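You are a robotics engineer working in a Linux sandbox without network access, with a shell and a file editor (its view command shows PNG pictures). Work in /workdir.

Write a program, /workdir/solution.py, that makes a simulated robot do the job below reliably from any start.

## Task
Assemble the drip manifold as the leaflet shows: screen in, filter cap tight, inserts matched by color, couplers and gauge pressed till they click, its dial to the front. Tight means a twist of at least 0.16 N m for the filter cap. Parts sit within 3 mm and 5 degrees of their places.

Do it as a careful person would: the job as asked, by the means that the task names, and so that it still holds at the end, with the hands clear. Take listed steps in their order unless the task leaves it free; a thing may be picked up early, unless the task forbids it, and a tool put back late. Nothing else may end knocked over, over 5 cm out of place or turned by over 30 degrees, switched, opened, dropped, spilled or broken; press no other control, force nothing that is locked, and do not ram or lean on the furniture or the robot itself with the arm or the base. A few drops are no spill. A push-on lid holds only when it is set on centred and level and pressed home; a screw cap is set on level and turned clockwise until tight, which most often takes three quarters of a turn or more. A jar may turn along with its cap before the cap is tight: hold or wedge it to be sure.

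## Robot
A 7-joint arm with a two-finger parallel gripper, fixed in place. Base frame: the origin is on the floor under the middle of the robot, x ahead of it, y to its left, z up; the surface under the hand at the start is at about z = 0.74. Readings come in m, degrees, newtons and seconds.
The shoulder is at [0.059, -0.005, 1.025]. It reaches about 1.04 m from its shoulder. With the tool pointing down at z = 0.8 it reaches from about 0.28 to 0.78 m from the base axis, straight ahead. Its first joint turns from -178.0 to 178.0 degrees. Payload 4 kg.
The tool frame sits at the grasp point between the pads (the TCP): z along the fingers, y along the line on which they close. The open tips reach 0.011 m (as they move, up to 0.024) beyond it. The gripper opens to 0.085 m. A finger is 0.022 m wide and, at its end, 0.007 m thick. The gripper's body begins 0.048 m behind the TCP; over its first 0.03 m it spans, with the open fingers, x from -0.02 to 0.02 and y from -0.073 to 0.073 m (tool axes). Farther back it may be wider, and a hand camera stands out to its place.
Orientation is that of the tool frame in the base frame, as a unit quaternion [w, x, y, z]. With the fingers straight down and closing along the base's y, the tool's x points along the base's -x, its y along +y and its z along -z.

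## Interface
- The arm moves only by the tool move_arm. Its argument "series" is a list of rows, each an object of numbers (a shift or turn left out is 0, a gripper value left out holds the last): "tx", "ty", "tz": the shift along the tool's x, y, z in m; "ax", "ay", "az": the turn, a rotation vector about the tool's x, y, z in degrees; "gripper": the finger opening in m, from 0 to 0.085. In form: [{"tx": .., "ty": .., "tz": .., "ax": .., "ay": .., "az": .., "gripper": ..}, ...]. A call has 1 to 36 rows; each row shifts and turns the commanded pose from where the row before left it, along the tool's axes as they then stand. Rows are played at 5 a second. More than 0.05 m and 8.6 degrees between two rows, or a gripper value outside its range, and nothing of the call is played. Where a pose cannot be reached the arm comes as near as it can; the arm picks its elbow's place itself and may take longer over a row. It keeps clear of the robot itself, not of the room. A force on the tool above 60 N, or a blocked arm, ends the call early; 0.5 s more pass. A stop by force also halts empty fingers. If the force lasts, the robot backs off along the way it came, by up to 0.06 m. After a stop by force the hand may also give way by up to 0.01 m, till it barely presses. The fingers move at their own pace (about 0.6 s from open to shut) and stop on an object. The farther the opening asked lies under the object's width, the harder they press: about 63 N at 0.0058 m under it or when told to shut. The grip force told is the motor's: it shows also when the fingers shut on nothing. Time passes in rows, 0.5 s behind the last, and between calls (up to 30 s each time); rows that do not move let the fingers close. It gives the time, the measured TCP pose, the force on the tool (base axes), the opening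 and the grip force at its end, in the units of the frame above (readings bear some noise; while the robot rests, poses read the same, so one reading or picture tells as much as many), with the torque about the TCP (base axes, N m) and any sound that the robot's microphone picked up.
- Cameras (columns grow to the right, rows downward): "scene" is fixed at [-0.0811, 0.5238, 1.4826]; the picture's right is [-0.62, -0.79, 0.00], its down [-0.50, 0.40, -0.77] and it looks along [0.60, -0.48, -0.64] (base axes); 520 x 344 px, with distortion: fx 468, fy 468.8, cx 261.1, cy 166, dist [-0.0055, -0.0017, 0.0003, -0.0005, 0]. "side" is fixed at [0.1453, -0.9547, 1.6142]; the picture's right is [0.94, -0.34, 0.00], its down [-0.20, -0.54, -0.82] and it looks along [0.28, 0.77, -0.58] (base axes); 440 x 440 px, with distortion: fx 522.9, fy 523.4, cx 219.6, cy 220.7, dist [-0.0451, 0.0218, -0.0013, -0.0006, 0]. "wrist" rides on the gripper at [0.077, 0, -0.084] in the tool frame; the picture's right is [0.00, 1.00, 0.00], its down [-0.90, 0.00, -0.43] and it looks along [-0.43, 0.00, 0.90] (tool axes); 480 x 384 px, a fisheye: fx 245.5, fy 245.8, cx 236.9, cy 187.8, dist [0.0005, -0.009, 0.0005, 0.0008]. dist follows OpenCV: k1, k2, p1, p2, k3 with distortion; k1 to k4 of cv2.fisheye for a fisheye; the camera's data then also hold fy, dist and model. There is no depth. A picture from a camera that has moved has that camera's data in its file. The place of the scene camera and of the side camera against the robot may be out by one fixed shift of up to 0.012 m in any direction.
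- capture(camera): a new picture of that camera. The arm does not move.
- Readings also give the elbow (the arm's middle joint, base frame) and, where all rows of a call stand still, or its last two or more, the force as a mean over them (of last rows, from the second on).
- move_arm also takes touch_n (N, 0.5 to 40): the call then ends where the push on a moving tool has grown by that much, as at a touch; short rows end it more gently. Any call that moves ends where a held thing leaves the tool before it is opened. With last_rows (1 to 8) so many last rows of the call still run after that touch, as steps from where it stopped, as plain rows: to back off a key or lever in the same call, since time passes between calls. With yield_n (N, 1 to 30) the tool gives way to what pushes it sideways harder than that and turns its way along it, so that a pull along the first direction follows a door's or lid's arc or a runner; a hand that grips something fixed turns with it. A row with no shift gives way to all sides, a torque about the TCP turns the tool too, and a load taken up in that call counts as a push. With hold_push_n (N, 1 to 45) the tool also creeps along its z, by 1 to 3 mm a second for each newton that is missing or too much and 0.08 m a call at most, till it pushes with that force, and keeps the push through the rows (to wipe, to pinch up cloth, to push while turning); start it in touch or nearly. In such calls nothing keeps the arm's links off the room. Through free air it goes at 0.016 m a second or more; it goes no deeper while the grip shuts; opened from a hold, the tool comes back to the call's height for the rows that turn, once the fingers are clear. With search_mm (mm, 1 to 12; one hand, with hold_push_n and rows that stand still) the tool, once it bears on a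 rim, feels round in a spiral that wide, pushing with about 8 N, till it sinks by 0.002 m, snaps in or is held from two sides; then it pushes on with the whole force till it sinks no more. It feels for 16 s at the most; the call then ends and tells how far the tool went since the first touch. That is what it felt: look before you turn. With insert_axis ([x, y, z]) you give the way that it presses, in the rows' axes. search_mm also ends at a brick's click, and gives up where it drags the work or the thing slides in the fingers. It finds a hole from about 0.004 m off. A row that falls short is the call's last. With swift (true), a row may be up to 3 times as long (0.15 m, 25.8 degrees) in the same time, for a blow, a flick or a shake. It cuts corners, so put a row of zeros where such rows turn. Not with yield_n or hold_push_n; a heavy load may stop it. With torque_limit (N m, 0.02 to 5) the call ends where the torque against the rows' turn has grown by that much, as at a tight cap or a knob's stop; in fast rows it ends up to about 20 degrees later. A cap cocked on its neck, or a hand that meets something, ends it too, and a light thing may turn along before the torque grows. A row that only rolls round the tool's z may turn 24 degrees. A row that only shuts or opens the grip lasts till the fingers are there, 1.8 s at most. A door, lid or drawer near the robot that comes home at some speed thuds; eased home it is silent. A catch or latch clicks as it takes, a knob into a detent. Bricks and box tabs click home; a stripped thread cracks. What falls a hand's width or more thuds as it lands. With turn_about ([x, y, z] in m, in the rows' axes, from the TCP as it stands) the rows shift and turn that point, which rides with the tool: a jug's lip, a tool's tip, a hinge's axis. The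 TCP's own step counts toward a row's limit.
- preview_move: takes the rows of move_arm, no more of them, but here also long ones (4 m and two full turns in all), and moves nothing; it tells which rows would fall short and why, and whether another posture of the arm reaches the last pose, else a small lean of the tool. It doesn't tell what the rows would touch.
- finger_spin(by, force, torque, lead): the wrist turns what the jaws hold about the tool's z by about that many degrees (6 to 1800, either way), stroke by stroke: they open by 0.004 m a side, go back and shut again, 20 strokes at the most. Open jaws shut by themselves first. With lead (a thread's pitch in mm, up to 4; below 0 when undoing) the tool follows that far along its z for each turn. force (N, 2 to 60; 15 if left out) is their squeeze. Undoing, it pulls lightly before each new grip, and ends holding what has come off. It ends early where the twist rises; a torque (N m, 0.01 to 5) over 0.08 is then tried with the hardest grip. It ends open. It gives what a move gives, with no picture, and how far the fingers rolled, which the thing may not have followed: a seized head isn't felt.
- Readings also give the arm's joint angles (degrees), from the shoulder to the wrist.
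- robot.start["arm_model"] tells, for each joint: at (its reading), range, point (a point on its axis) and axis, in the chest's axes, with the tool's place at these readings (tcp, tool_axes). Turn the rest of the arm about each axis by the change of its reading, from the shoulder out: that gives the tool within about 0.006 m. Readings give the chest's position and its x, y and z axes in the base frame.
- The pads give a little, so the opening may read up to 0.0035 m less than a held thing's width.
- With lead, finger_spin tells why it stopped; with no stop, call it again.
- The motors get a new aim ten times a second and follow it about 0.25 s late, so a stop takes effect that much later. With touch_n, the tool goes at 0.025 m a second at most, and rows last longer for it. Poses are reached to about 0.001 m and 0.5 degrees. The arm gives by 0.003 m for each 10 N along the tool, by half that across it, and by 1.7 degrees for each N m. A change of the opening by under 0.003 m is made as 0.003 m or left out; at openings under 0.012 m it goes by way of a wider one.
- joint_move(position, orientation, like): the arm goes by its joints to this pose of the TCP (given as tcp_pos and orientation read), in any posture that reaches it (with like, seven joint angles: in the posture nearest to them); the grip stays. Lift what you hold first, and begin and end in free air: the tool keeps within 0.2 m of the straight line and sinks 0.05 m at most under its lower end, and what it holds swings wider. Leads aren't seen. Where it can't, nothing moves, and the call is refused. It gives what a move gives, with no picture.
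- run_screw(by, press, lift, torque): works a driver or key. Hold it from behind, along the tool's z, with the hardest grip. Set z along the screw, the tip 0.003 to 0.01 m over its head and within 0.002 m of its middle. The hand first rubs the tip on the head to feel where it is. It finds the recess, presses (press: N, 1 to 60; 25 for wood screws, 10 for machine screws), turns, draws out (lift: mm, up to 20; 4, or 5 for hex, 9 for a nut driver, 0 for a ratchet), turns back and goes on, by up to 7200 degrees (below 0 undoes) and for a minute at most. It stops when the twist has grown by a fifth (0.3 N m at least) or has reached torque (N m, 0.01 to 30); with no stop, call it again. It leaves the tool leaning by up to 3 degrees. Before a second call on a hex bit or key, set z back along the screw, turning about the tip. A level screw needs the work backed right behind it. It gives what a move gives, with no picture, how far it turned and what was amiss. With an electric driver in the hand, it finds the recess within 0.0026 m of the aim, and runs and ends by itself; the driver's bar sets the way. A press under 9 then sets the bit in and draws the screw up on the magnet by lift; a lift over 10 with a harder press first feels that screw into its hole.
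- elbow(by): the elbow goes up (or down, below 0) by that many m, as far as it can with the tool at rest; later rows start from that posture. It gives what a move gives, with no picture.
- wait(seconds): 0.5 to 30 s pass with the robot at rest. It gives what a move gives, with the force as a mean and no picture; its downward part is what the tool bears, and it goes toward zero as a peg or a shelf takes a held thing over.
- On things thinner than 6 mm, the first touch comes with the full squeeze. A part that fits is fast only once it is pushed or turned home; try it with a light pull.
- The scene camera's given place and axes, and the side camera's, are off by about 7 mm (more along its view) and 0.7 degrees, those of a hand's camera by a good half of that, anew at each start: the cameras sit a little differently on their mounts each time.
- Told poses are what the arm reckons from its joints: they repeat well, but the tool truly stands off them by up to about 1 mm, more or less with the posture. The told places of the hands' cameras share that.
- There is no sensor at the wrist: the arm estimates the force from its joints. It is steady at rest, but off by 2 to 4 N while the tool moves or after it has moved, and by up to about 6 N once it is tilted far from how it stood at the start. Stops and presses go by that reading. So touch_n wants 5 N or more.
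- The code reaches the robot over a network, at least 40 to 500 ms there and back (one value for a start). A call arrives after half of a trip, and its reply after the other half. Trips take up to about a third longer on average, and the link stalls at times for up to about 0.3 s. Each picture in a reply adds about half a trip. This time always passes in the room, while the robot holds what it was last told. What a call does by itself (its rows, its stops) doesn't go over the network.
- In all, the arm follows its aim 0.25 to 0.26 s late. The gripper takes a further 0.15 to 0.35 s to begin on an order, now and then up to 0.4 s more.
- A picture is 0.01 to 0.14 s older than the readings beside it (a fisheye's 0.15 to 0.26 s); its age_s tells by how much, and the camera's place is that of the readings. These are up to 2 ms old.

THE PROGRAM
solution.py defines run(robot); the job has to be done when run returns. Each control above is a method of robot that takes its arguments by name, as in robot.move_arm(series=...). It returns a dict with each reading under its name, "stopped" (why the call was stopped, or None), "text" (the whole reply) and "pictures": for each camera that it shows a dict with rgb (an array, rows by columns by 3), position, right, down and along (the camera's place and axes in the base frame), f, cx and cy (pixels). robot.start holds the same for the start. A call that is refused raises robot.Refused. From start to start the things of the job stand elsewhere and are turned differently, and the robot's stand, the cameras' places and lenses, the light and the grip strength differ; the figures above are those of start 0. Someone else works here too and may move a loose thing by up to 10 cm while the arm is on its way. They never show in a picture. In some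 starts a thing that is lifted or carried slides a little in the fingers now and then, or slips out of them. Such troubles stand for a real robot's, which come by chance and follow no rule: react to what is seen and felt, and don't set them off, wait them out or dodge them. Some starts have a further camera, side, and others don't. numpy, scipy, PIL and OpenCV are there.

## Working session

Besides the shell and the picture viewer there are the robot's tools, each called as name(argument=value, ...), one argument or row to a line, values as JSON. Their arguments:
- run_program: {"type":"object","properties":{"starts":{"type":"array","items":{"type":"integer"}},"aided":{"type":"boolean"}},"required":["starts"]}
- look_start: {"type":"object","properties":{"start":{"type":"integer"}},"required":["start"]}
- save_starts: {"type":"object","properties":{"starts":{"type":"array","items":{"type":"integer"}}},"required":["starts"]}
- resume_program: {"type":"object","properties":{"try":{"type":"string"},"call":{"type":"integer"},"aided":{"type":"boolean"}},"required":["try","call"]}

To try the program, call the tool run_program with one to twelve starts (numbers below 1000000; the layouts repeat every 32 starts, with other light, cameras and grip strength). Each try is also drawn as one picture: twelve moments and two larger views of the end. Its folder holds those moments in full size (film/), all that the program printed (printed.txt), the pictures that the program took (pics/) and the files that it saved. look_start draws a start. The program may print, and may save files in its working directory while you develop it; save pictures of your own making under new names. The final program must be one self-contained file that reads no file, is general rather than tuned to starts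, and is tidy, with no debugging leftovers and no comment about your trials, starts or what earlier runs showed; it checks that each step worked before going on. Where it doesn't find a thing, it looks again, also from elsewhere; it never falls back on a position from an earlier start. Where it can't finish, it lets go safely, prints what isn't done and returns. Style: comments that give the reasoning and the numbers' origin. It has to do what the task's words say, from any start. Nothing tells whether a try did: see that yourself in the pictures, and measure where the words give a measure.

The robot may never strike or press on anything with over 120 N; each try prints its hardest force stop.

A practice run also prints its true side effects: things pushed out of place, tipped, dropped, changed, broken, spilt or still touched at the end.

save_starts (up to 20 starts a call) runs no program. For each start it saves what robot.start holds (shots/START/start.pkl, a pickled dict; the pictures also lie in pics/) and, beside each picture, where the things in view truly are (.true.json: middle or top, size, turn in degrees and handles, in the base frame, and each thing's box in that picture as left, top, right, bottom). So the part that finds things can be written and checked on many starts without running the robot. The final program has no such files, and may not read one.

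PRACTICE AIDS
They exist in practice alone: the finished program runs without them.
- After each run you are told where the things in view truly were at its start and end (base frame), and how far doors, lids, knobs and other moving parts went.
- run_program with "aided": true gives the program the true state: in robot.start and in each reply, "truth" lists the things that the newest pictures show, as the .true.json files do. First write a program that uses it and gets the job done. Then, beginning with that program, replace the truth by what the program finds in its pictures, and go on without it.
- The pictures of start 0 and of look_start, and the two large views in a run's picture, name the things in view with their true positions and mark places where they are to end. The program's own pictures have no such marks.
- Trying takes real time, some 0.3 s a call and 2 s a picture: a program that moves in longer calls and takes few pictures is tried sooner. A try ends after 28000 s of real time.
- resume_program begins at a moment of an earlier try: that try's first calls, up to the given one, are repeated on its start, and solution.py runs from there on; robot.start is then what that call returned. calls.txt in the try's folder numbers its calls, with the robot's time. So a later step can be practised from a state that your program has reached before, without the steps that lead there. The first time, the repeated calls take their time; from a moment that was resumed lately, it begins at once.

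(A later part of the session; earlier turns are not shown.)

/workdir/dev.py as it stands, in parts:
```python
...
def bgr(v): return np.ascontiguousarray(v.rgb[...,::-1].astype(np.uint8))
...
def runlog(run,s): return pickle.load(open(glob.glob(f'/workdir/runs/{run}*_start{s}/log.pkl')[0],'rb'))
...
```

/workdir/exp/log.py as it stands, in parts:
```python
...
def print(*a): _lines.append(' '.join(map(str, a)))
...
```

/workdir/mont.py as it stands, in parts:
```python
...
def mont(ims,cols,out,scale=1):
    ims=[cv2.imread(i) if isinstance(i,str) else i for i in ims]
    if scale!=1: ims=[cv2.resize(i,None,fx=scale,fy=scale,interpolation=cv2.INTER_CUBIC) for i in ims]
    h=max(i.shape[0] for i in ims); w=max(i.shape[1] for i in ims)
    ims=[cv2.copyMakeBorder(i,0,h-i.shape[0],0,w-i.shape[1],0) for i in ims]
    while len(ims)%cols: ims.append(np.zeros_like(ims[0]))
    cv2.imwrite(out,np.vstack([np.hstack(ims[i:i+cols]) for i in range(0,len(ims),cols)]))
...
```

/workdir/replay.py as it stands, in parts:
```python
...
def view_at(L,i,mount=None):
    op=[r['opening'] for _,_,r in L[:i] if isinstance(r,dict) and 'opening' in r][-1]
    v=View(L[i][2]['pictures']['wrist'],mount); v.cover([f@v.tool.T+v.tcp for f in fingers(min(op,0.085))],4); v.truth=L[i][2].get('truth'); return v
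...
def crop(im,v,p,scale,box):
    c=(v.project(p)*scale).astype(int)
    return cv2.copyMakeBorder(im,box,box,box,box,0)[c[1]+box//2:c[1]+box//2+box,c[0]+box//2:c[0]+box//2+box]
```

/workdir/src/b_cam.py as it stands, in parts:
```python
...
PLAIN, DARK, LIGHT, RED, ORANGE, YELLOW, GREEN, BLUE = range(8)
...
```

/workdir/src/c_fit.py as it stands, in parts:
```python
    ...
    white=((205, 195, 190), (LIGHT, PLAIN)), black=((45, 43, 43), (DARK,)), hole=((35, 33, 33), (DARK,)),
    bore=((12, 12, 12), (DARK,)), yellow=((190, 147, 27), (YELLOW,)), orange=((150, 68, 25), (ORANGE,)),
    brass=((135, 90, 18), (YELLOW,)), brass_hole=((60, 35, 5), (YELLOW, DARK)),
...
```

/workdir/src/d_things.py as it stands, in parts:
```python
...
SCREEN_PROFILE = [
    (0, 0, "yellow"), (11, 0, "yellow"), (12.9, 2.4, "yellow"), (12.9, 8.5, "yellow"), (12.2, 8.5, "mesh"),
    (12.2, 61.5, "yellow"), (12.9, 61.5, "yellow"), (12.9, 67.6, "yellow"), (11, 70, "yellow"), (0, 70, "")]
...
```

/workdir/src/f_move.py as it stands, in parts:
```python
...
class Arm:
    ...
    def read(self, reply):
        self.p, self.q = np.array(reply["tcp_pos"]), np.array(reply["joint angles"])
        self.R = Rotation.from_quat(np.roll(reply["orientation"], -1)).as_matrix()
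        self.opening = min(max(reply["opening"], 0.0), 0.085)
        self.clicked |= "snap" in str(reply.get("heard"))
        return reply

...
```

run_program(
  starts=[9,10,12,13,16,4],
  aided=true,
)

```text
start 9: the program ran to its end; ended at 2244 s after 799 calls; force stops 0; side effects: none; picture: runs/015_start9/film.png
truly, at the start (base frame, m): filter screen middle [0.625, 0.238, 0.775], turned -82.0 degrees; red flow insert middle [0.51, -0.181, 0.761], turned -82.0 degrees; green flow insert middle [0.418, -0.194, 0.761], turned -82.0 degrees; blue flow insert middle [0.464, -0.187, 0.761], turned -82.0 degrees; filter cap middle [0.588, 0.348, 0.762], turned -102.0 degrees; pressure gauge middle [0.561, -0.174, 0.781], turned -82.0 degrees; hose coupler middle [0.446, -0.275, 0.768], turned -107.0 degrees; hose coupler middle [0.658, -0.143, 0.768], turned -114.0 degrees; hose coupler middle [0.699, -0.271, 0.768], turned -109.0 degrees; parts holder middle [0.49, -0.184, 0.751], turned -82.0 degrees
truly, at the end (base frame, m): filter screen middle [0.54, 0.215, 0.807], turned -23.0 degrees; red flow insert middle [0.54, 0.06, 0.816], turned -68.0 degrees; green flow insert middle [0.54, -0.005, 0.816], turned -61.0 degrees; blue flow insert middle [0.54, -0.07, 0.816], turned -53.0 degrees; filter cap middle [0.54, 0.215, 0.826], turned -177.0 degrees; pressure gauge middle [0.561, -0.174, 0.781], turned -82.0 degrees; hose coupler middle [0.54, 0.06, 0.826], turned 7.0 degrees; hose coupler middle [0.658, -0.143, 0.768], turned -114.0 degrees; hose coupler middle [0.699, -0.271, 0.768], turned -109.0 degrees; drip manifold middle [0.54, 0.09, 0.779], turned -90.0 degrees; parts holder middle [0.49, -0.184, 0.751],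 turned -82.0 degrees; leaflet middle [0.838, 0.003, 0.873], turned -79.0 degrees
DROP filter screen 0.9|the filter screen is not in the fingers|DROP filter cap 0.15|the filter cap is not in the fingers|the filter cap is not where it was|the filter cap is not where it was|DROP green insert 0|the green insert is not in the fingers|DROP blue insert 0|the blue insert is not in the fingers|DROP hose coupler 0.7|the hose coupler is not in the fingers|the hose coupler can't be reached|the hose coupler can't be reached|the hose coupler can't be reached|the hose coupler can't be reac 6 fitted
calls 800 pics 190 cpu 484

start 10: the program ran to its end; ended at 2364 s after 692 calls; force stops 0; side effects: none; picture: runs/015_start10/film.png
truly, at the start (base frame, m): filter screen middle [0.453, 0.309, 0.775], turned -94.0 degrees; red flow insert middle [0.593, -0.132, 0.761], turned -90.0 degrees; green flow insert middle [0.501, -0.132, 0.761], turned -90.0 degrees; blue flow insert middle [0.547, -0.132, 0.761], turned -90.0 degrees; filter cap middle [0.643, 0.4, 0.762], turned -85.0 degrees; pressure gauge middle [0.645, -0.132, 0.781], turned -90.0 degrees; hose coupler middle [0.515, -0.212, 0.768], turned -98.0 degrees; hose coupler middle [0.718, -0.127, 0.768], turned -85.0 degrees; hose coupler middle [0.698, -0.208, 0.756], turned 16.0 degrees; drip manifold middle [0.59, 0.14, 0.779], turned -90.0 degrees; parts holder middle [0.573, -0.132, 0.751], turned -90.0 degrees
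truly, at the end (base frame, m): filter screen middle [0.466, 0.243, 0.753], turned 2.0 degrees; red flow insert middle [0.593, -0.132, 0.761], turned -90.0 degrees; green flow insert middle [0.501, -0.132, 0.761], turned -90.0 degrees; blue flow insert middle [0.547, -0.132, 0.761], turned -90.0 degrees; filter cap middle [0.643, 0.4, 0.762], turned -85.0 degrees; pressure gauge middle [0.645, -0.132, 0.781], turned -90.0 degrees; hose coupler middle [0.515, -0.212, 0.768], turned -98.0 degrees; hose coupler middle [0.718, -0.127, 0.768], turned -85.0 degrees; hose coupler middle [0.698, -0.208, 0.756], turned 16.0 degrees; drip manifold middle [0.59, 0.14, 0.779], turned -90.0 degrees; leaflet middle [0.906, 0.047, 0.873], turned -105.0 degrees; parts holder middle [0.573, -0.132, 0.751], turned -90.0 degrees; coiled hose middle [0.915, 0.55, 0.782], turned -60.0 degrees
DROP filter screen 0.05|the filter screen is not in the fingers|the filter screen was not found|the filter screen was not found|the filter screen was not found|the filter screen was not found|the filter screen was not found|the filter screen was not found|the filter screen was not found|Stopped: the filter screen could not be fitted. Not done: fi 0 fitted
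calls 693 pics 206 cpu 466

start 12: the program ran to its end; ended at 2196 s after 693 calls; force stops 0; side effects: none; picture: runs/015_start12/film.png
truly, at the start (base frame, m): filter screen middle [0.414, 0.293, 0.775], turned -118.0 degrees; red flow insert middle [0.558, -0.136, 0.761], turned -87.0 degrees; green flow insert middle [0.466, -0.141, 0.761], turned -87.0 degrees; blue flow insert middle [0.512, -0.138, 0.761], turned -87.0 degrees; filter cap middle [0.521, 0.468, 0.762], turned -66.0 degrees; pressure gauge middle [0.61, -0.134, 0.781], turned -87.0 degrees; hose coupler middle [0.41, -0.138, 0.768], turned -88.0 degrees; hose coupler middle [0.522, -0.252, 0.756], turned 73.0 degrees; hose coupler middle [0.621, -0.267, 0.768], turned -106.0 degrees; parts holder middle [0.538, -0.137, 0.751], turned -87.0 degrees; drip manifold middle [0.54, 0.14, 0.779], turned -90.0 degrees; leaflet middle [0.814, 0.054, 0.873], turned -93.0 degrees
truly, at the end (base frame, m): filter screen middle [0.287, 0.167, 0.753], turned 14.0 degrees; red flow insert middle [0.558, -0.136, 0.761], turned -87.0 degrees; green flow insert middle [0.466, -0.141, 0.761], turned -87.0 degrees; blue flow insert middle [0.512, -0.138, 0.761], turned -87.0 degrees; filter cap middle [0.521, 0.468, 0.762], turned -66.0 degrees; pressure gauge middle [0.61, -0.134, 0.781], turned -87.0 degrees; hose coupler middle [0.41, -0.138, 0.768], turned -88.0 degrees; hose coupler middle [0.522, -0.252, 0.756], turned 73.0 degrees; hose coupler middle [0.621, -0.267, 0.768], turned -106.0 degrees; drip manifold middle [0.54, 0.14, 0.779], turned -90.0 degrees; leaflet middle [0.814, 0.054, 0.873], turned -93.0 degrees; parts holder middle [0.538, -0.137, 0.751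], turned -87.0 degrees; coiled hose middle [0.865, 0.55, 0.782], turned -60.0 degrees
DROP filter screen 0.15|the filter screen is not in the fingers|the filter screen was not found|the filter screen was not found|the filter screen was not found|the filter screen was not found|the filter screen was not found|the filter screen was not found|the filter screen was not found|Stopped: the filter screen could not be fitted. Not done: fi 0 fitted
calls 694 pics 206 cpu 450

start 13: the program ran to its end; ended at 2265 s after 694 calls; force stops 0; side effects: none; picture: runs/015_start13/film.png
truly, at the start (base frame, m): filter screen middle [0.491, 0.425, 0.775], turned 33.0 degrees; red flow insert middle [0.571, -0.129, 0.761], turned -98.0 degrees; green flow insert middle [0.48, -0.116, 0.761], turned -98.0 degrees; blue flow insert middle [0.526, -0.122, 0.761], turned -98.0 degrees; filter cap middle [0.591, 0.397, 0.762], turned -112.0 degrees; pressure gauge middle [0.623, -0.136, 0.781], turned -98.0 degrees; hose coupler middle [0.482, -0.231, 0.768], turned -120.0 degrees; hose coupler middle [0.562, -0.212, 0.768], turned -84.0 degrees; hose coupler middle [0.68, -0.237, 0.768], turned -78.0 degrees; drip manifold middle [0.54, 0.14, 0.779], turned -90.0 degrees; parts holder middle [0.551, -0.126, 0.751], turned -98.0 degrees; leaflet middle [0.851, 0.023, 0.873], turned -88.0 degrees
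truly, at the end (base frame, m): filter screen middle [0.423, 0.264, 0.753], turned 118.0 degrees; red flow insert middle [0.571, -0.129, 0.761], turned -98.0 degrees; green flow insert middle [0.48, -0.116, 0.761], turned -98.0 degrees; blue flow insert middle [0.526, -0.122, 0.761], turned -98.0 degrees; filter cap middle [0.591, 0.397, 0.762], turned -112.0 degrees; pressure gauge middle [0.623, -0.136, 0.781], turned -98.0 degrees; hose coupler middle [0.482, -0.231, 0.768], turned -120.0 degrees; hose coupler middle [0.562, -0.212, 0.768], turned -84.0 degrees; hose coupler middle [0.68, -0.237, 0.768], turned -78.0 degrees; drip manifold middle [0.54, 0.14, 0.779], turned -90.0 degrees; leaflet middle [0.851, 0.023, 0.873], turned -88.0 degrees; parts holder middle [0.551, -0.126, 0.751], turned -98.0 degrees; coiled hose middle [0.865, 0.55, 0.782], turned -60.0 degrees
DROP filter screen 0.7|the filter screen is not in the fingers|the filter screen was not found|the filter screen was not found|the filter screen was not found|the filter screen was not found|the filter screen was not found|the filter screen was not found|the filter screen was not found|Stopped: the filter screen could not be fitted. Not done: fi 0 fitted
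calls 695 pics 206 cpu 472

start 16: the program ran to its end; ended at 2488 s after 692 calls; force stops 0; side effects: none; picture: runs/015_start16/film.png
truly, at the start (base frame, m): filter screen middle [0.419, 0.361, 0.775], turned -66.0 degrees; red flow insert middle [0.586, -0.116, 0.761], turned -87.0 degrees; green flow insert middle [0.494, -0.122, 0.761], turned -87.0 degrees; blue flow insert middle [0.54, -0.119, 0.761], turned -87.0 degrees; filter cap middle [0.59, 0.414, 0.762], turned 180.0 degrees; pressure gauge middle [0.638, -0.113, 0.781], turned -87.0 degrees; hose coupler middle [0.395, -0.187, 0.768], turned -56.0 degrees; hose coupler middle [0.498, -0.267, 0.768], turned -57.0 degrees; hose coupler middle [0.669, -0.21, 0.768], turned -62.0 degrees; parts holder middle [0.566, -0.118, 0.751], turned -87.0 degrees; drip manifold middle [0.54, 0.14, 0.779], turned -90.0 degrees; leaflet middle [0.834, -0.015, 0.873], turned -93.0 degrees
truly, at the end (base frame, m): filter screen middle [0.388, 0.546, 0.753], turned 124.0 degrees; red flow insert middle [0.586, -0.116, 0.761], turned -87.0 degrees; green flow insert middle [0.494, -0.122, 0.761], turned -87.0 degrees; blue flow insert middle [0.54, -0.119, 0.761], turned -87.0 degrees; filter cap middle [0.59, 0.414, 0.762], turned 180.0 degrees; pressure gauge middle [0.638, -0.113, 0.781], turned -87.0 degrees; hose coupler middle [0.395, -0.187, 0.768], turned -56.0 degrees; hose coupler middle [0.498, -0.267, 0.768], turned -57.0 degrees; hose coupler middle [0.669, -0.21, 0.768], turned -62.0 degrees; drip manifold middle [0.54, 0.14, 0.779], turned -90.0 degrees; leaflet middle [0.834, -0.015, 0.873], turned -93.0 degrees; parts holder middle [0.566, -0.118, 0.751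], turned -87.0 degrees; coiled hose middle [0.865, 0.55, 0.782], turned -60.0 degrees
DROP filter screen 0.05|the filter screen is not in the fingers|the filter screen was not found|the filter screen was not found|the filter screen was not found|the filter screen was not found|the filter screen was not found|the filter screen was not found|the filter screen was not found|Stopped: the filter screen could not be fitted. Not done: fi 0 fitted
calls 693 pics 206 cpu 441

start 4: the program ran to its end; ended at 1556 s after 561 calls; force stops 0; side effects: none; picture: runs/015_start4/film.png
truly, at the start (base frame, m): filter screen middle [0.508, 0.425, 0.775], turned -66.0 degrees; red flow insert middle [0.661, -0.13, 0.761], turned -91.0 degrees; green flow insert middle [0.569, -0.128, 0.761], turned -91.0 degrees; blue flow insert middle [0.615, -0.129, 0.761], turned -91.0 degrees; filter cap middle [0.688, 0.444, 0.762], turned -68.0 degrees; pressure gauge middle [0.713, -0.131, 0.781], turned -91.0 degrees; hose coupler middle [0.555, -0.209, 0.756], turned -96.0 degrees; hose coupler middle [0.592, -0.266, 0.768], turned -97.0 degrees; hose coupler middle [0.741, -0.254, 0.756], turned -29.0 degrees; parts holder middle [0.641, -0.129, 0.751], turned -91.0 degrees
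truly, at the end (base frame, m): filter screen middle [0.64, 0.266, 0.807], turned -74.0 degrees; red flow insert middle [0.64, 0.111, 0.816], turned -61.0 degrees; green flow insert middle [0.64, 0.045, 0.816], turned 60.0 degrees; blue flow insert middle [0.605, -0.08, 0.747], turned 101.0 degrees; filter cap middle [0.64, 0.265, 0.826], turned -64.0 degrees; pressure gauge middle [0.713, -0.131, 0.781], turned -91.0 degrees; hose coupler middle [0.555, -0.209, 0.756], turned -96.0 degrees; hose coupler middle [0.592, -0.266, 0.768], turned -97.0 degrees; hose coupler middle [0.741, -0.254, 0.756], turned -29.0 degrees; parts holder middle [0.641, -0.129, 0.751], turned -91.0 degrees; drip manifold middle [0.64, 0.14, 0.779], turned -90.0 degrees; leaflet middle [0.929, 0.054, 0.873], turned -79.0 degrees
DROP filter screen 0|the filter screen is not in the fingers|DROP green insert 0.9|the green insert is not in the fingers|DROP blue insert 0.3|the blue insert is not in the fingers|the blue insert can't be reached|the blue insert can't be reached|the blue insert can't be reached|the blue insert can't be reached|the blue insert can't be reached|the blue insert can't be reached|the blue insert can't be reached|Stopped: the blue insert could not be fitted. Not done: blue 4 fitted
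calls 562 pics 139 cpu 263
```

```bash
cd /workdir && python3 - <<'E'
s=open('src/c_fit.py').read()
s=s.replace('''yellow=((190, 147, 27), (YELLOW,)), orange''','''yellow=((190, 147, 27), (YELLOW,)), yellow_foot=((190, 147, 27), (YELLOW,)),
    orange''')
open('src/c_fit.py','w').write(s)
s=open('src/d_things.py').read()
s=s.replace('''(0, 0, "yellow"), (11, 0, "yellow"), (12.9, 2.4, "yellow"), (12.9, 8.5, "yellow"), (12.2, 8.5, "mesh"),''','''(0, 0, "yellow_foot"), (11, 0, "yellow_foot"), (12.9, 2.4, "yellow_foot"), (12.9, 8.5, "yellow_foot"), (12.2, 8.5, "mesh"),''')
open('src/d_things.py','w').write(s)
E
for s in 9 4; do echo == $s; grep -E "DROP|find|  the|\(score|take|set_down" runs/015_start$s/trace.txt | cut -c1-170 | awk '!seen[substr($0,12)]++' | head -36; done
```

```text
== 9
    [38] find filter screen at [0.6248 0.238  0.7755] (0, 0, 0, np.float64(0.81), 'vs truth [-0.2 -0.   0.5] tilt 0 yaw -82.0')
    [47] take t0 r0 lean 0 open 0.0257 off [ 0.   0.  -0.6] q [24 53  2 65 -1 62  8]
  DROP filter screen 0.9
  the filter screen is not in the fingers
    [64] take t0 r0 lean 0 open 0.0259 off [-0.6  0.  -0.4] q [24 40  0 86  0 54  6]
    [72] find filter cap at [0.5875 0.3476 0.7623] (0, 0, 0, np.float64(0.75), 'vs truth [-0.5 -0.4  0.3] tilt 0 yaw -102.0')
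    [81] take t0 r0 lean 0 open 0.0483 off [-0.3  0.   0.1] q [33 59  0 61  1 60 -4]
  DROP filter cap 0.15
  the filter cap is not in the fingers
    [111] find filter cap at [0.5473 0.461  0.7625] (0, 0, 0, np.float64(0.35), 'vs truth [-0.7  6.  -0.5] tilt 90 yaw 179.0')
      (score 0.20 agree 0.21)
  the filter cap is not where it was
    [141] find filter cap at [0.548  0.4537 0.7625] (0, 0, 0, np.float64(0.49), 'vs truth [-0.  -1.3 -0.5] tilt 90 yaw 179.0')
      (score 0.27 agree 0.28)
    [176] find filter cap at [0.5501 0.4523 0.7644] (1, 177, 0, np.float64(0.85), 'vs truth [ 0.1 -0.7  1.4] tilt 90 yaw 177.0')
    [185] take t30 r0 lean 60 open 0.0489 off [-0.2  0.   0.5] q [ 28  54  -5  81 -39  34  88]
    [212] take t0 r-0 lean 0 open 0.0489 off [-0.1  0.   0.4] q [23 41 -1 84  0 55 -9]
    [220] find red insert at [ 0.5097 -0.1815  0.7614] (0, 0, 0, np.float64(0.65), 'vs truth [-0.3 -0.5  0.4] tilt 0 yaw -82.0')
    [230] take t0 r0 lean 0 open 0.0140 off [-0.3  0.  -0.1] q [-22  41   1  99  -1  40   8]
    [244] find green insert at [ 0.4186 -0.1941  0.7614] (0, 0, 0, np.float64(0.66), 'vs truth [ 0.6 -0.1  0.4] tilt 0 yaw -82.0')
    [254] take t0 r-0 lean 0 open 0.0140 off [ 0.5  0.  -0.4] q [-28  34   1 114  -2  31   0]
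  DROP green insert 0
  the green insert is not in the fingers
    [279] find green insert at [ 0.3591 -0.2334  0.7472] (2, 196, 0, np.float64(0.95), 'vs truth [ 0.1 -0.4  0.2] tilt 90 yaw 16.0')
    [289] take t30L r0 lean 60 open 0.0140 off [0.  0.  0.4] q [-48  52   1  90 -14  67 -16]
    [315] take t0 r-0 lean 0 open 0.0140 off [ 0.4  0.  -0.2] q [-1 36  0 94  0 49  1]
    [323] find blue insert at [ 0.4636 -0.1872  0.7613] (0, 0, 0, np.float64(0.6), 'vs truth [-0.4 -0.2  0.3] tilt 0 yaw -82.0')
    [334] take t0 r0 lean 0 open 0.0135 off [-0.2  0.   0.4] q [-24  39   1 104  -1  37  -4]
  DROP blue insert 0
  the blue insert is not in the fingers
    [359] find blue insert at [ 0.451  -0.093   0.7474] (2, 353, 0, np.float64(0.94), 'vs truth [-0.   0.   0.4] tilt 90 yaw -9.0')
    [369] take t30L r-0 lean 60 open 0.0140 off [-0.1  0.   0.3] q [ 12  44   4 111  40  42  37]
    [395] take t0 r0 lean 0 open 0.0135 off [ 0.9  0.  -0.1] q [-8 37  1 93 -1 50 -6]
    [403] find hose coupler at [ 0.4459 -0.2751  0.7682] (0, 0, 0, np.float64(0.74), 'vs truth [-0.1 -0.1  0.2] tilt 0 yaw -107.0')
    [414] take t0 r0 lean 0 open 0.0327 off [0.9 0.  0.6] q [-35  42   1 100   0  37   6]
  DROP hose coupler 0.7
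== 4
    [37] find filter screen at [0.5082 0.4266 0.7745] (0, 0, 0, np.float64(0.61), 'vs truth [ 0.2  1.6 -0.5] tilt 0 yaw -66.0')
    [46] take t0 r-0 lean 0 open 0.0256 off [1.  0.  0.3] q [44 54  0 64  0 63  2]
  DROP filter screen 0
  the filter screen is not in the fingers
    [72] find filter screen at [0.5085 0.4245 0.7745] (0, 0, 0, np.float64(0.7), 'vs truth [ 0.5  1.5 -0.5] tilt 0 yaw -57.0')
    [81] take t0 r0 lean 0 open 0.0252 off [-0.7  0.  -0.2] q [43 54  0 64  0 63  2]
    [95] find filter cap at [0.6893 0.4457 0.7613] (0, 0, 0, np.float64(0.89), 'vs truth [ 1.3  1.7 -0.7] tilt 0 yaw -68.0')
    [106] take t20 r0 lean 20 open 0.0484 off [-0.2  0.   0.5] q [36 64  1 52  2 44 -8]
    [130] take t0 r0 lean 0 open 0.0488 off [ 0.2  0.  -0.7] q [25 55  1 55  0 70 -9]
    [138] find red insert at [ 0.6619 -0.129   0.7608] (0, 0, 0, np.float64(0.61), 'vs truth [ 0.9  1.  -0.2] tilt 0 yaw -91.0')
    [149] take t0 r0 lean 0 open 0.0137 off [-0.3  0.  -0.3] q [-11  54   2  68  -1  57  -2]
    [163] find green insert at [ 0.5699 -0.1272  0.7606] (0, 0, 0, np.float64(0.56), 'vs truth [ 0.9  0.8 -0.4] tilt 0 yaw -91.0')
    [173] take t0 r0 lean 0 open 0.0137 off [0.4 0.  0.2] q [-14  46   1  87  -1  47  -1]
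  DROP green insert 0.9
  the green insert is not in the fingers
    [199] find green insert at [0.4676 0.1145 0.7466] (2, 158, 0, np.float64(0.67), 'vs truth [ 1.6  1.5 -0.4] tilt 90 yaw 158.0')
    [209] take t40L r0 lean 50 open 0.0140 off [ 0.3  0.  -0.2] q [-18  46  -4 127 -87  37 -11]
    [233] take t0 r-0 lean 0 open 0.0144 off [-0.5  0.  -0.1] q [ 4 48  0 70  0 62 -4]
    [241] find blue insert at [ 0.6151 -0.1281  0.7605] (0, 0, 0, np.float64(0.56), 'vs truth [ 0.1  0.9 -0.5] tilt 0 yaw -91.0')
    [251] take t0 r-0 lean 0 open 0.0137 off [-0.4  0.   0.4] q [-13  51   1  76  -1  53   0]
  DROP blue insert 0.3
  the blue insert is not in the fingers
    [277] find blue insert at [ 0.6055 -0.0783  0.7467] (2, 100, 0, np.float64(0.89), 'vs truth [ 0.5  1.7 -0.3] tilt 90 yaw 101.0')
    [287] find blue insert at [ 0.606  -0.0783  0.7466] (2, 100, 0, np.float64(0.78), 'vs truth [ 1.   1.7 -0.4] tilt 90 yaw 101.0')
    [297] find blue insert at [ 0.6058 -0.078   0.7466] (2, 99, 0, np.float64(0.9), 'vs truth [ 0.8  2.  -0.4] tilt 90 yaw 101.0')
  the blue insert can't be reached
    [319] find blue insert at [ 0.6054 -0.0778  0.7466] (2, 99, 0, np.float64(0.82), 'vs truth [ 0.4  2.2 -0.4] tilt 90 yaw 101.0')
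    [329] find blue insert at [ 0.6056 -0.0782  0.7466] (2, 100, 0, np.float64(0.8), 'vs truth [ 0.6  1.8 -0.4] tilt 90 yaw 101.0')
    [339] find blue insert at [ 0.6056 -0.0783  0.7467] (2, 100, 0, np.float64(0.8), 'vs truth [ 0.6  1.7 -0.3] tilt 90 yaw 101.0')
    [361] find blue insert at [ 0.6057 -0.0779  0.7466] (2, 100, 0, np.float64(0.87), 'vs truth [ 0.7  2.1 -0.4] tilt 90 yaw 101.0')
    [371] find blue insert at [ 0.6056 -0.0782  0.7466] (2, 100, 0, np.float64(0.88), 'vs truth [ 0.6  1.8 -0.4] tilt 90 yaw 101.0')
    [381] find blue insert at [ 0.6056 -0.0784  0.7466] (2, 101, 0, np.float64(0.91), 'vs truth [ 0.6  1.6 -0.4] tilt 90 yaw 101.0')
    [403] find blue insert at [ 0.6053 -0.0781  0.7466] (2, 101, 0, np.float64(0.82), 'vs truth [ 0.3  1.9 -0.4] tilt 90 yaw 101.0')
    [413] find blue insert at [ 0.6055 -0.0781  0.7466] (2, 99, 0, np.float64(0.88), 'vs truth [ 0.5  1.9 -0.4] tilt 90 yaw 101.0')
    [423] find blue insert at [ 0.6056 -0.0782  0.7466] (2, 100, 0, np.float64(0.81), 'vs truth [ 0.6  1.8 -0.4] tilt 90 yaw 101.0')
    [445] find blue insert at [ 0.6058 -0.0782  0.7466] (2, 100, 0, np.float64(0.87), 'vs truth [ 0.8  1.8 -0.4] tilt 90 yaw 101.0')
```

```bash
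cd /workdir && grep -E "inspect" runs/015_start9/trace.txt | sed -n '9,14p' | cut -c1-120; grep -E "DROP hose" -A9 runs/015_start9/trace.txt | grep find | cut -c1-200;  python3 - <<'E'
from replay import *
import re
L=runlog('015',9); ims=[]
def c(i,n,sc=4,box=260):
    v=view_at(L,i); t=min([t for t in v.truth if n in t['name']],key=lambda t:np.linalg.norm(t['centre']-v.tcp)); print(i,t['tilt'],t['yaw'],end='; ')
    return crop(cv2.resize(bgr(v),None,fx=sc,fy=sc,interpolation=cv2.INTER_CUBIC),v,np.array(t['centre']),sc,box)
caps=[i for i,l in enumerate(L) if l[0]=='capture']
ims=[c(i,'blue') for i in caps if 349<i<404][:10]
ims+=[c(i,'green') for i in caps if 316<i<324][:1]
ims+=[c(i,'cap',2) for i in caps if 100<i<116][:4]
mont(ims,5,'view/a.png')
E
```

```text
    [269] inspect none
    [305] inspect score 0.55 over home -0.1 yaw 0.0 vs truth [-0.  -0.2  0.3] tilt 180 yaw -61.0
    [323] inspect score 0.53 over home 0.0 yaw 0.0 vs truth [-0.  -0.2  0.4] tilt 180 yaw -61.0
    [349] inspect none
    [385] inspect score 0.59 over home 0.2 yaw -0.0 vs truth [ 0.1 -0.   0.6] tilt 180 yaw -53.0
    [403] inspect score 0.60 over home -0.0 yaw 0.0 vs truth [ 0.1 -0.3  0.4] tilt 180 yaw -53.0
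    [442] find hose coupler at [ 0.3259 -0.0083  0.757 ] (1, 220, 0, np.float64(0.92), 'vs truth [-0.1 -0.3  1. ] tilt 90 yaw 40.0')
353 90 -9.0; 356 90 -9.0; 359 90 -9.0; 363 90 -9.0; 367 90 -9.0; 375 180 -45.0; 385 180 -53.0; 390 180 -53.0; 394 180 -53.0; 403 180 -53.0; 323 180 -61.0; 101 90 179.0; 105 90 179.0; 108 90 179.0; 111 90 179.0; 115 90 179.0; 
```

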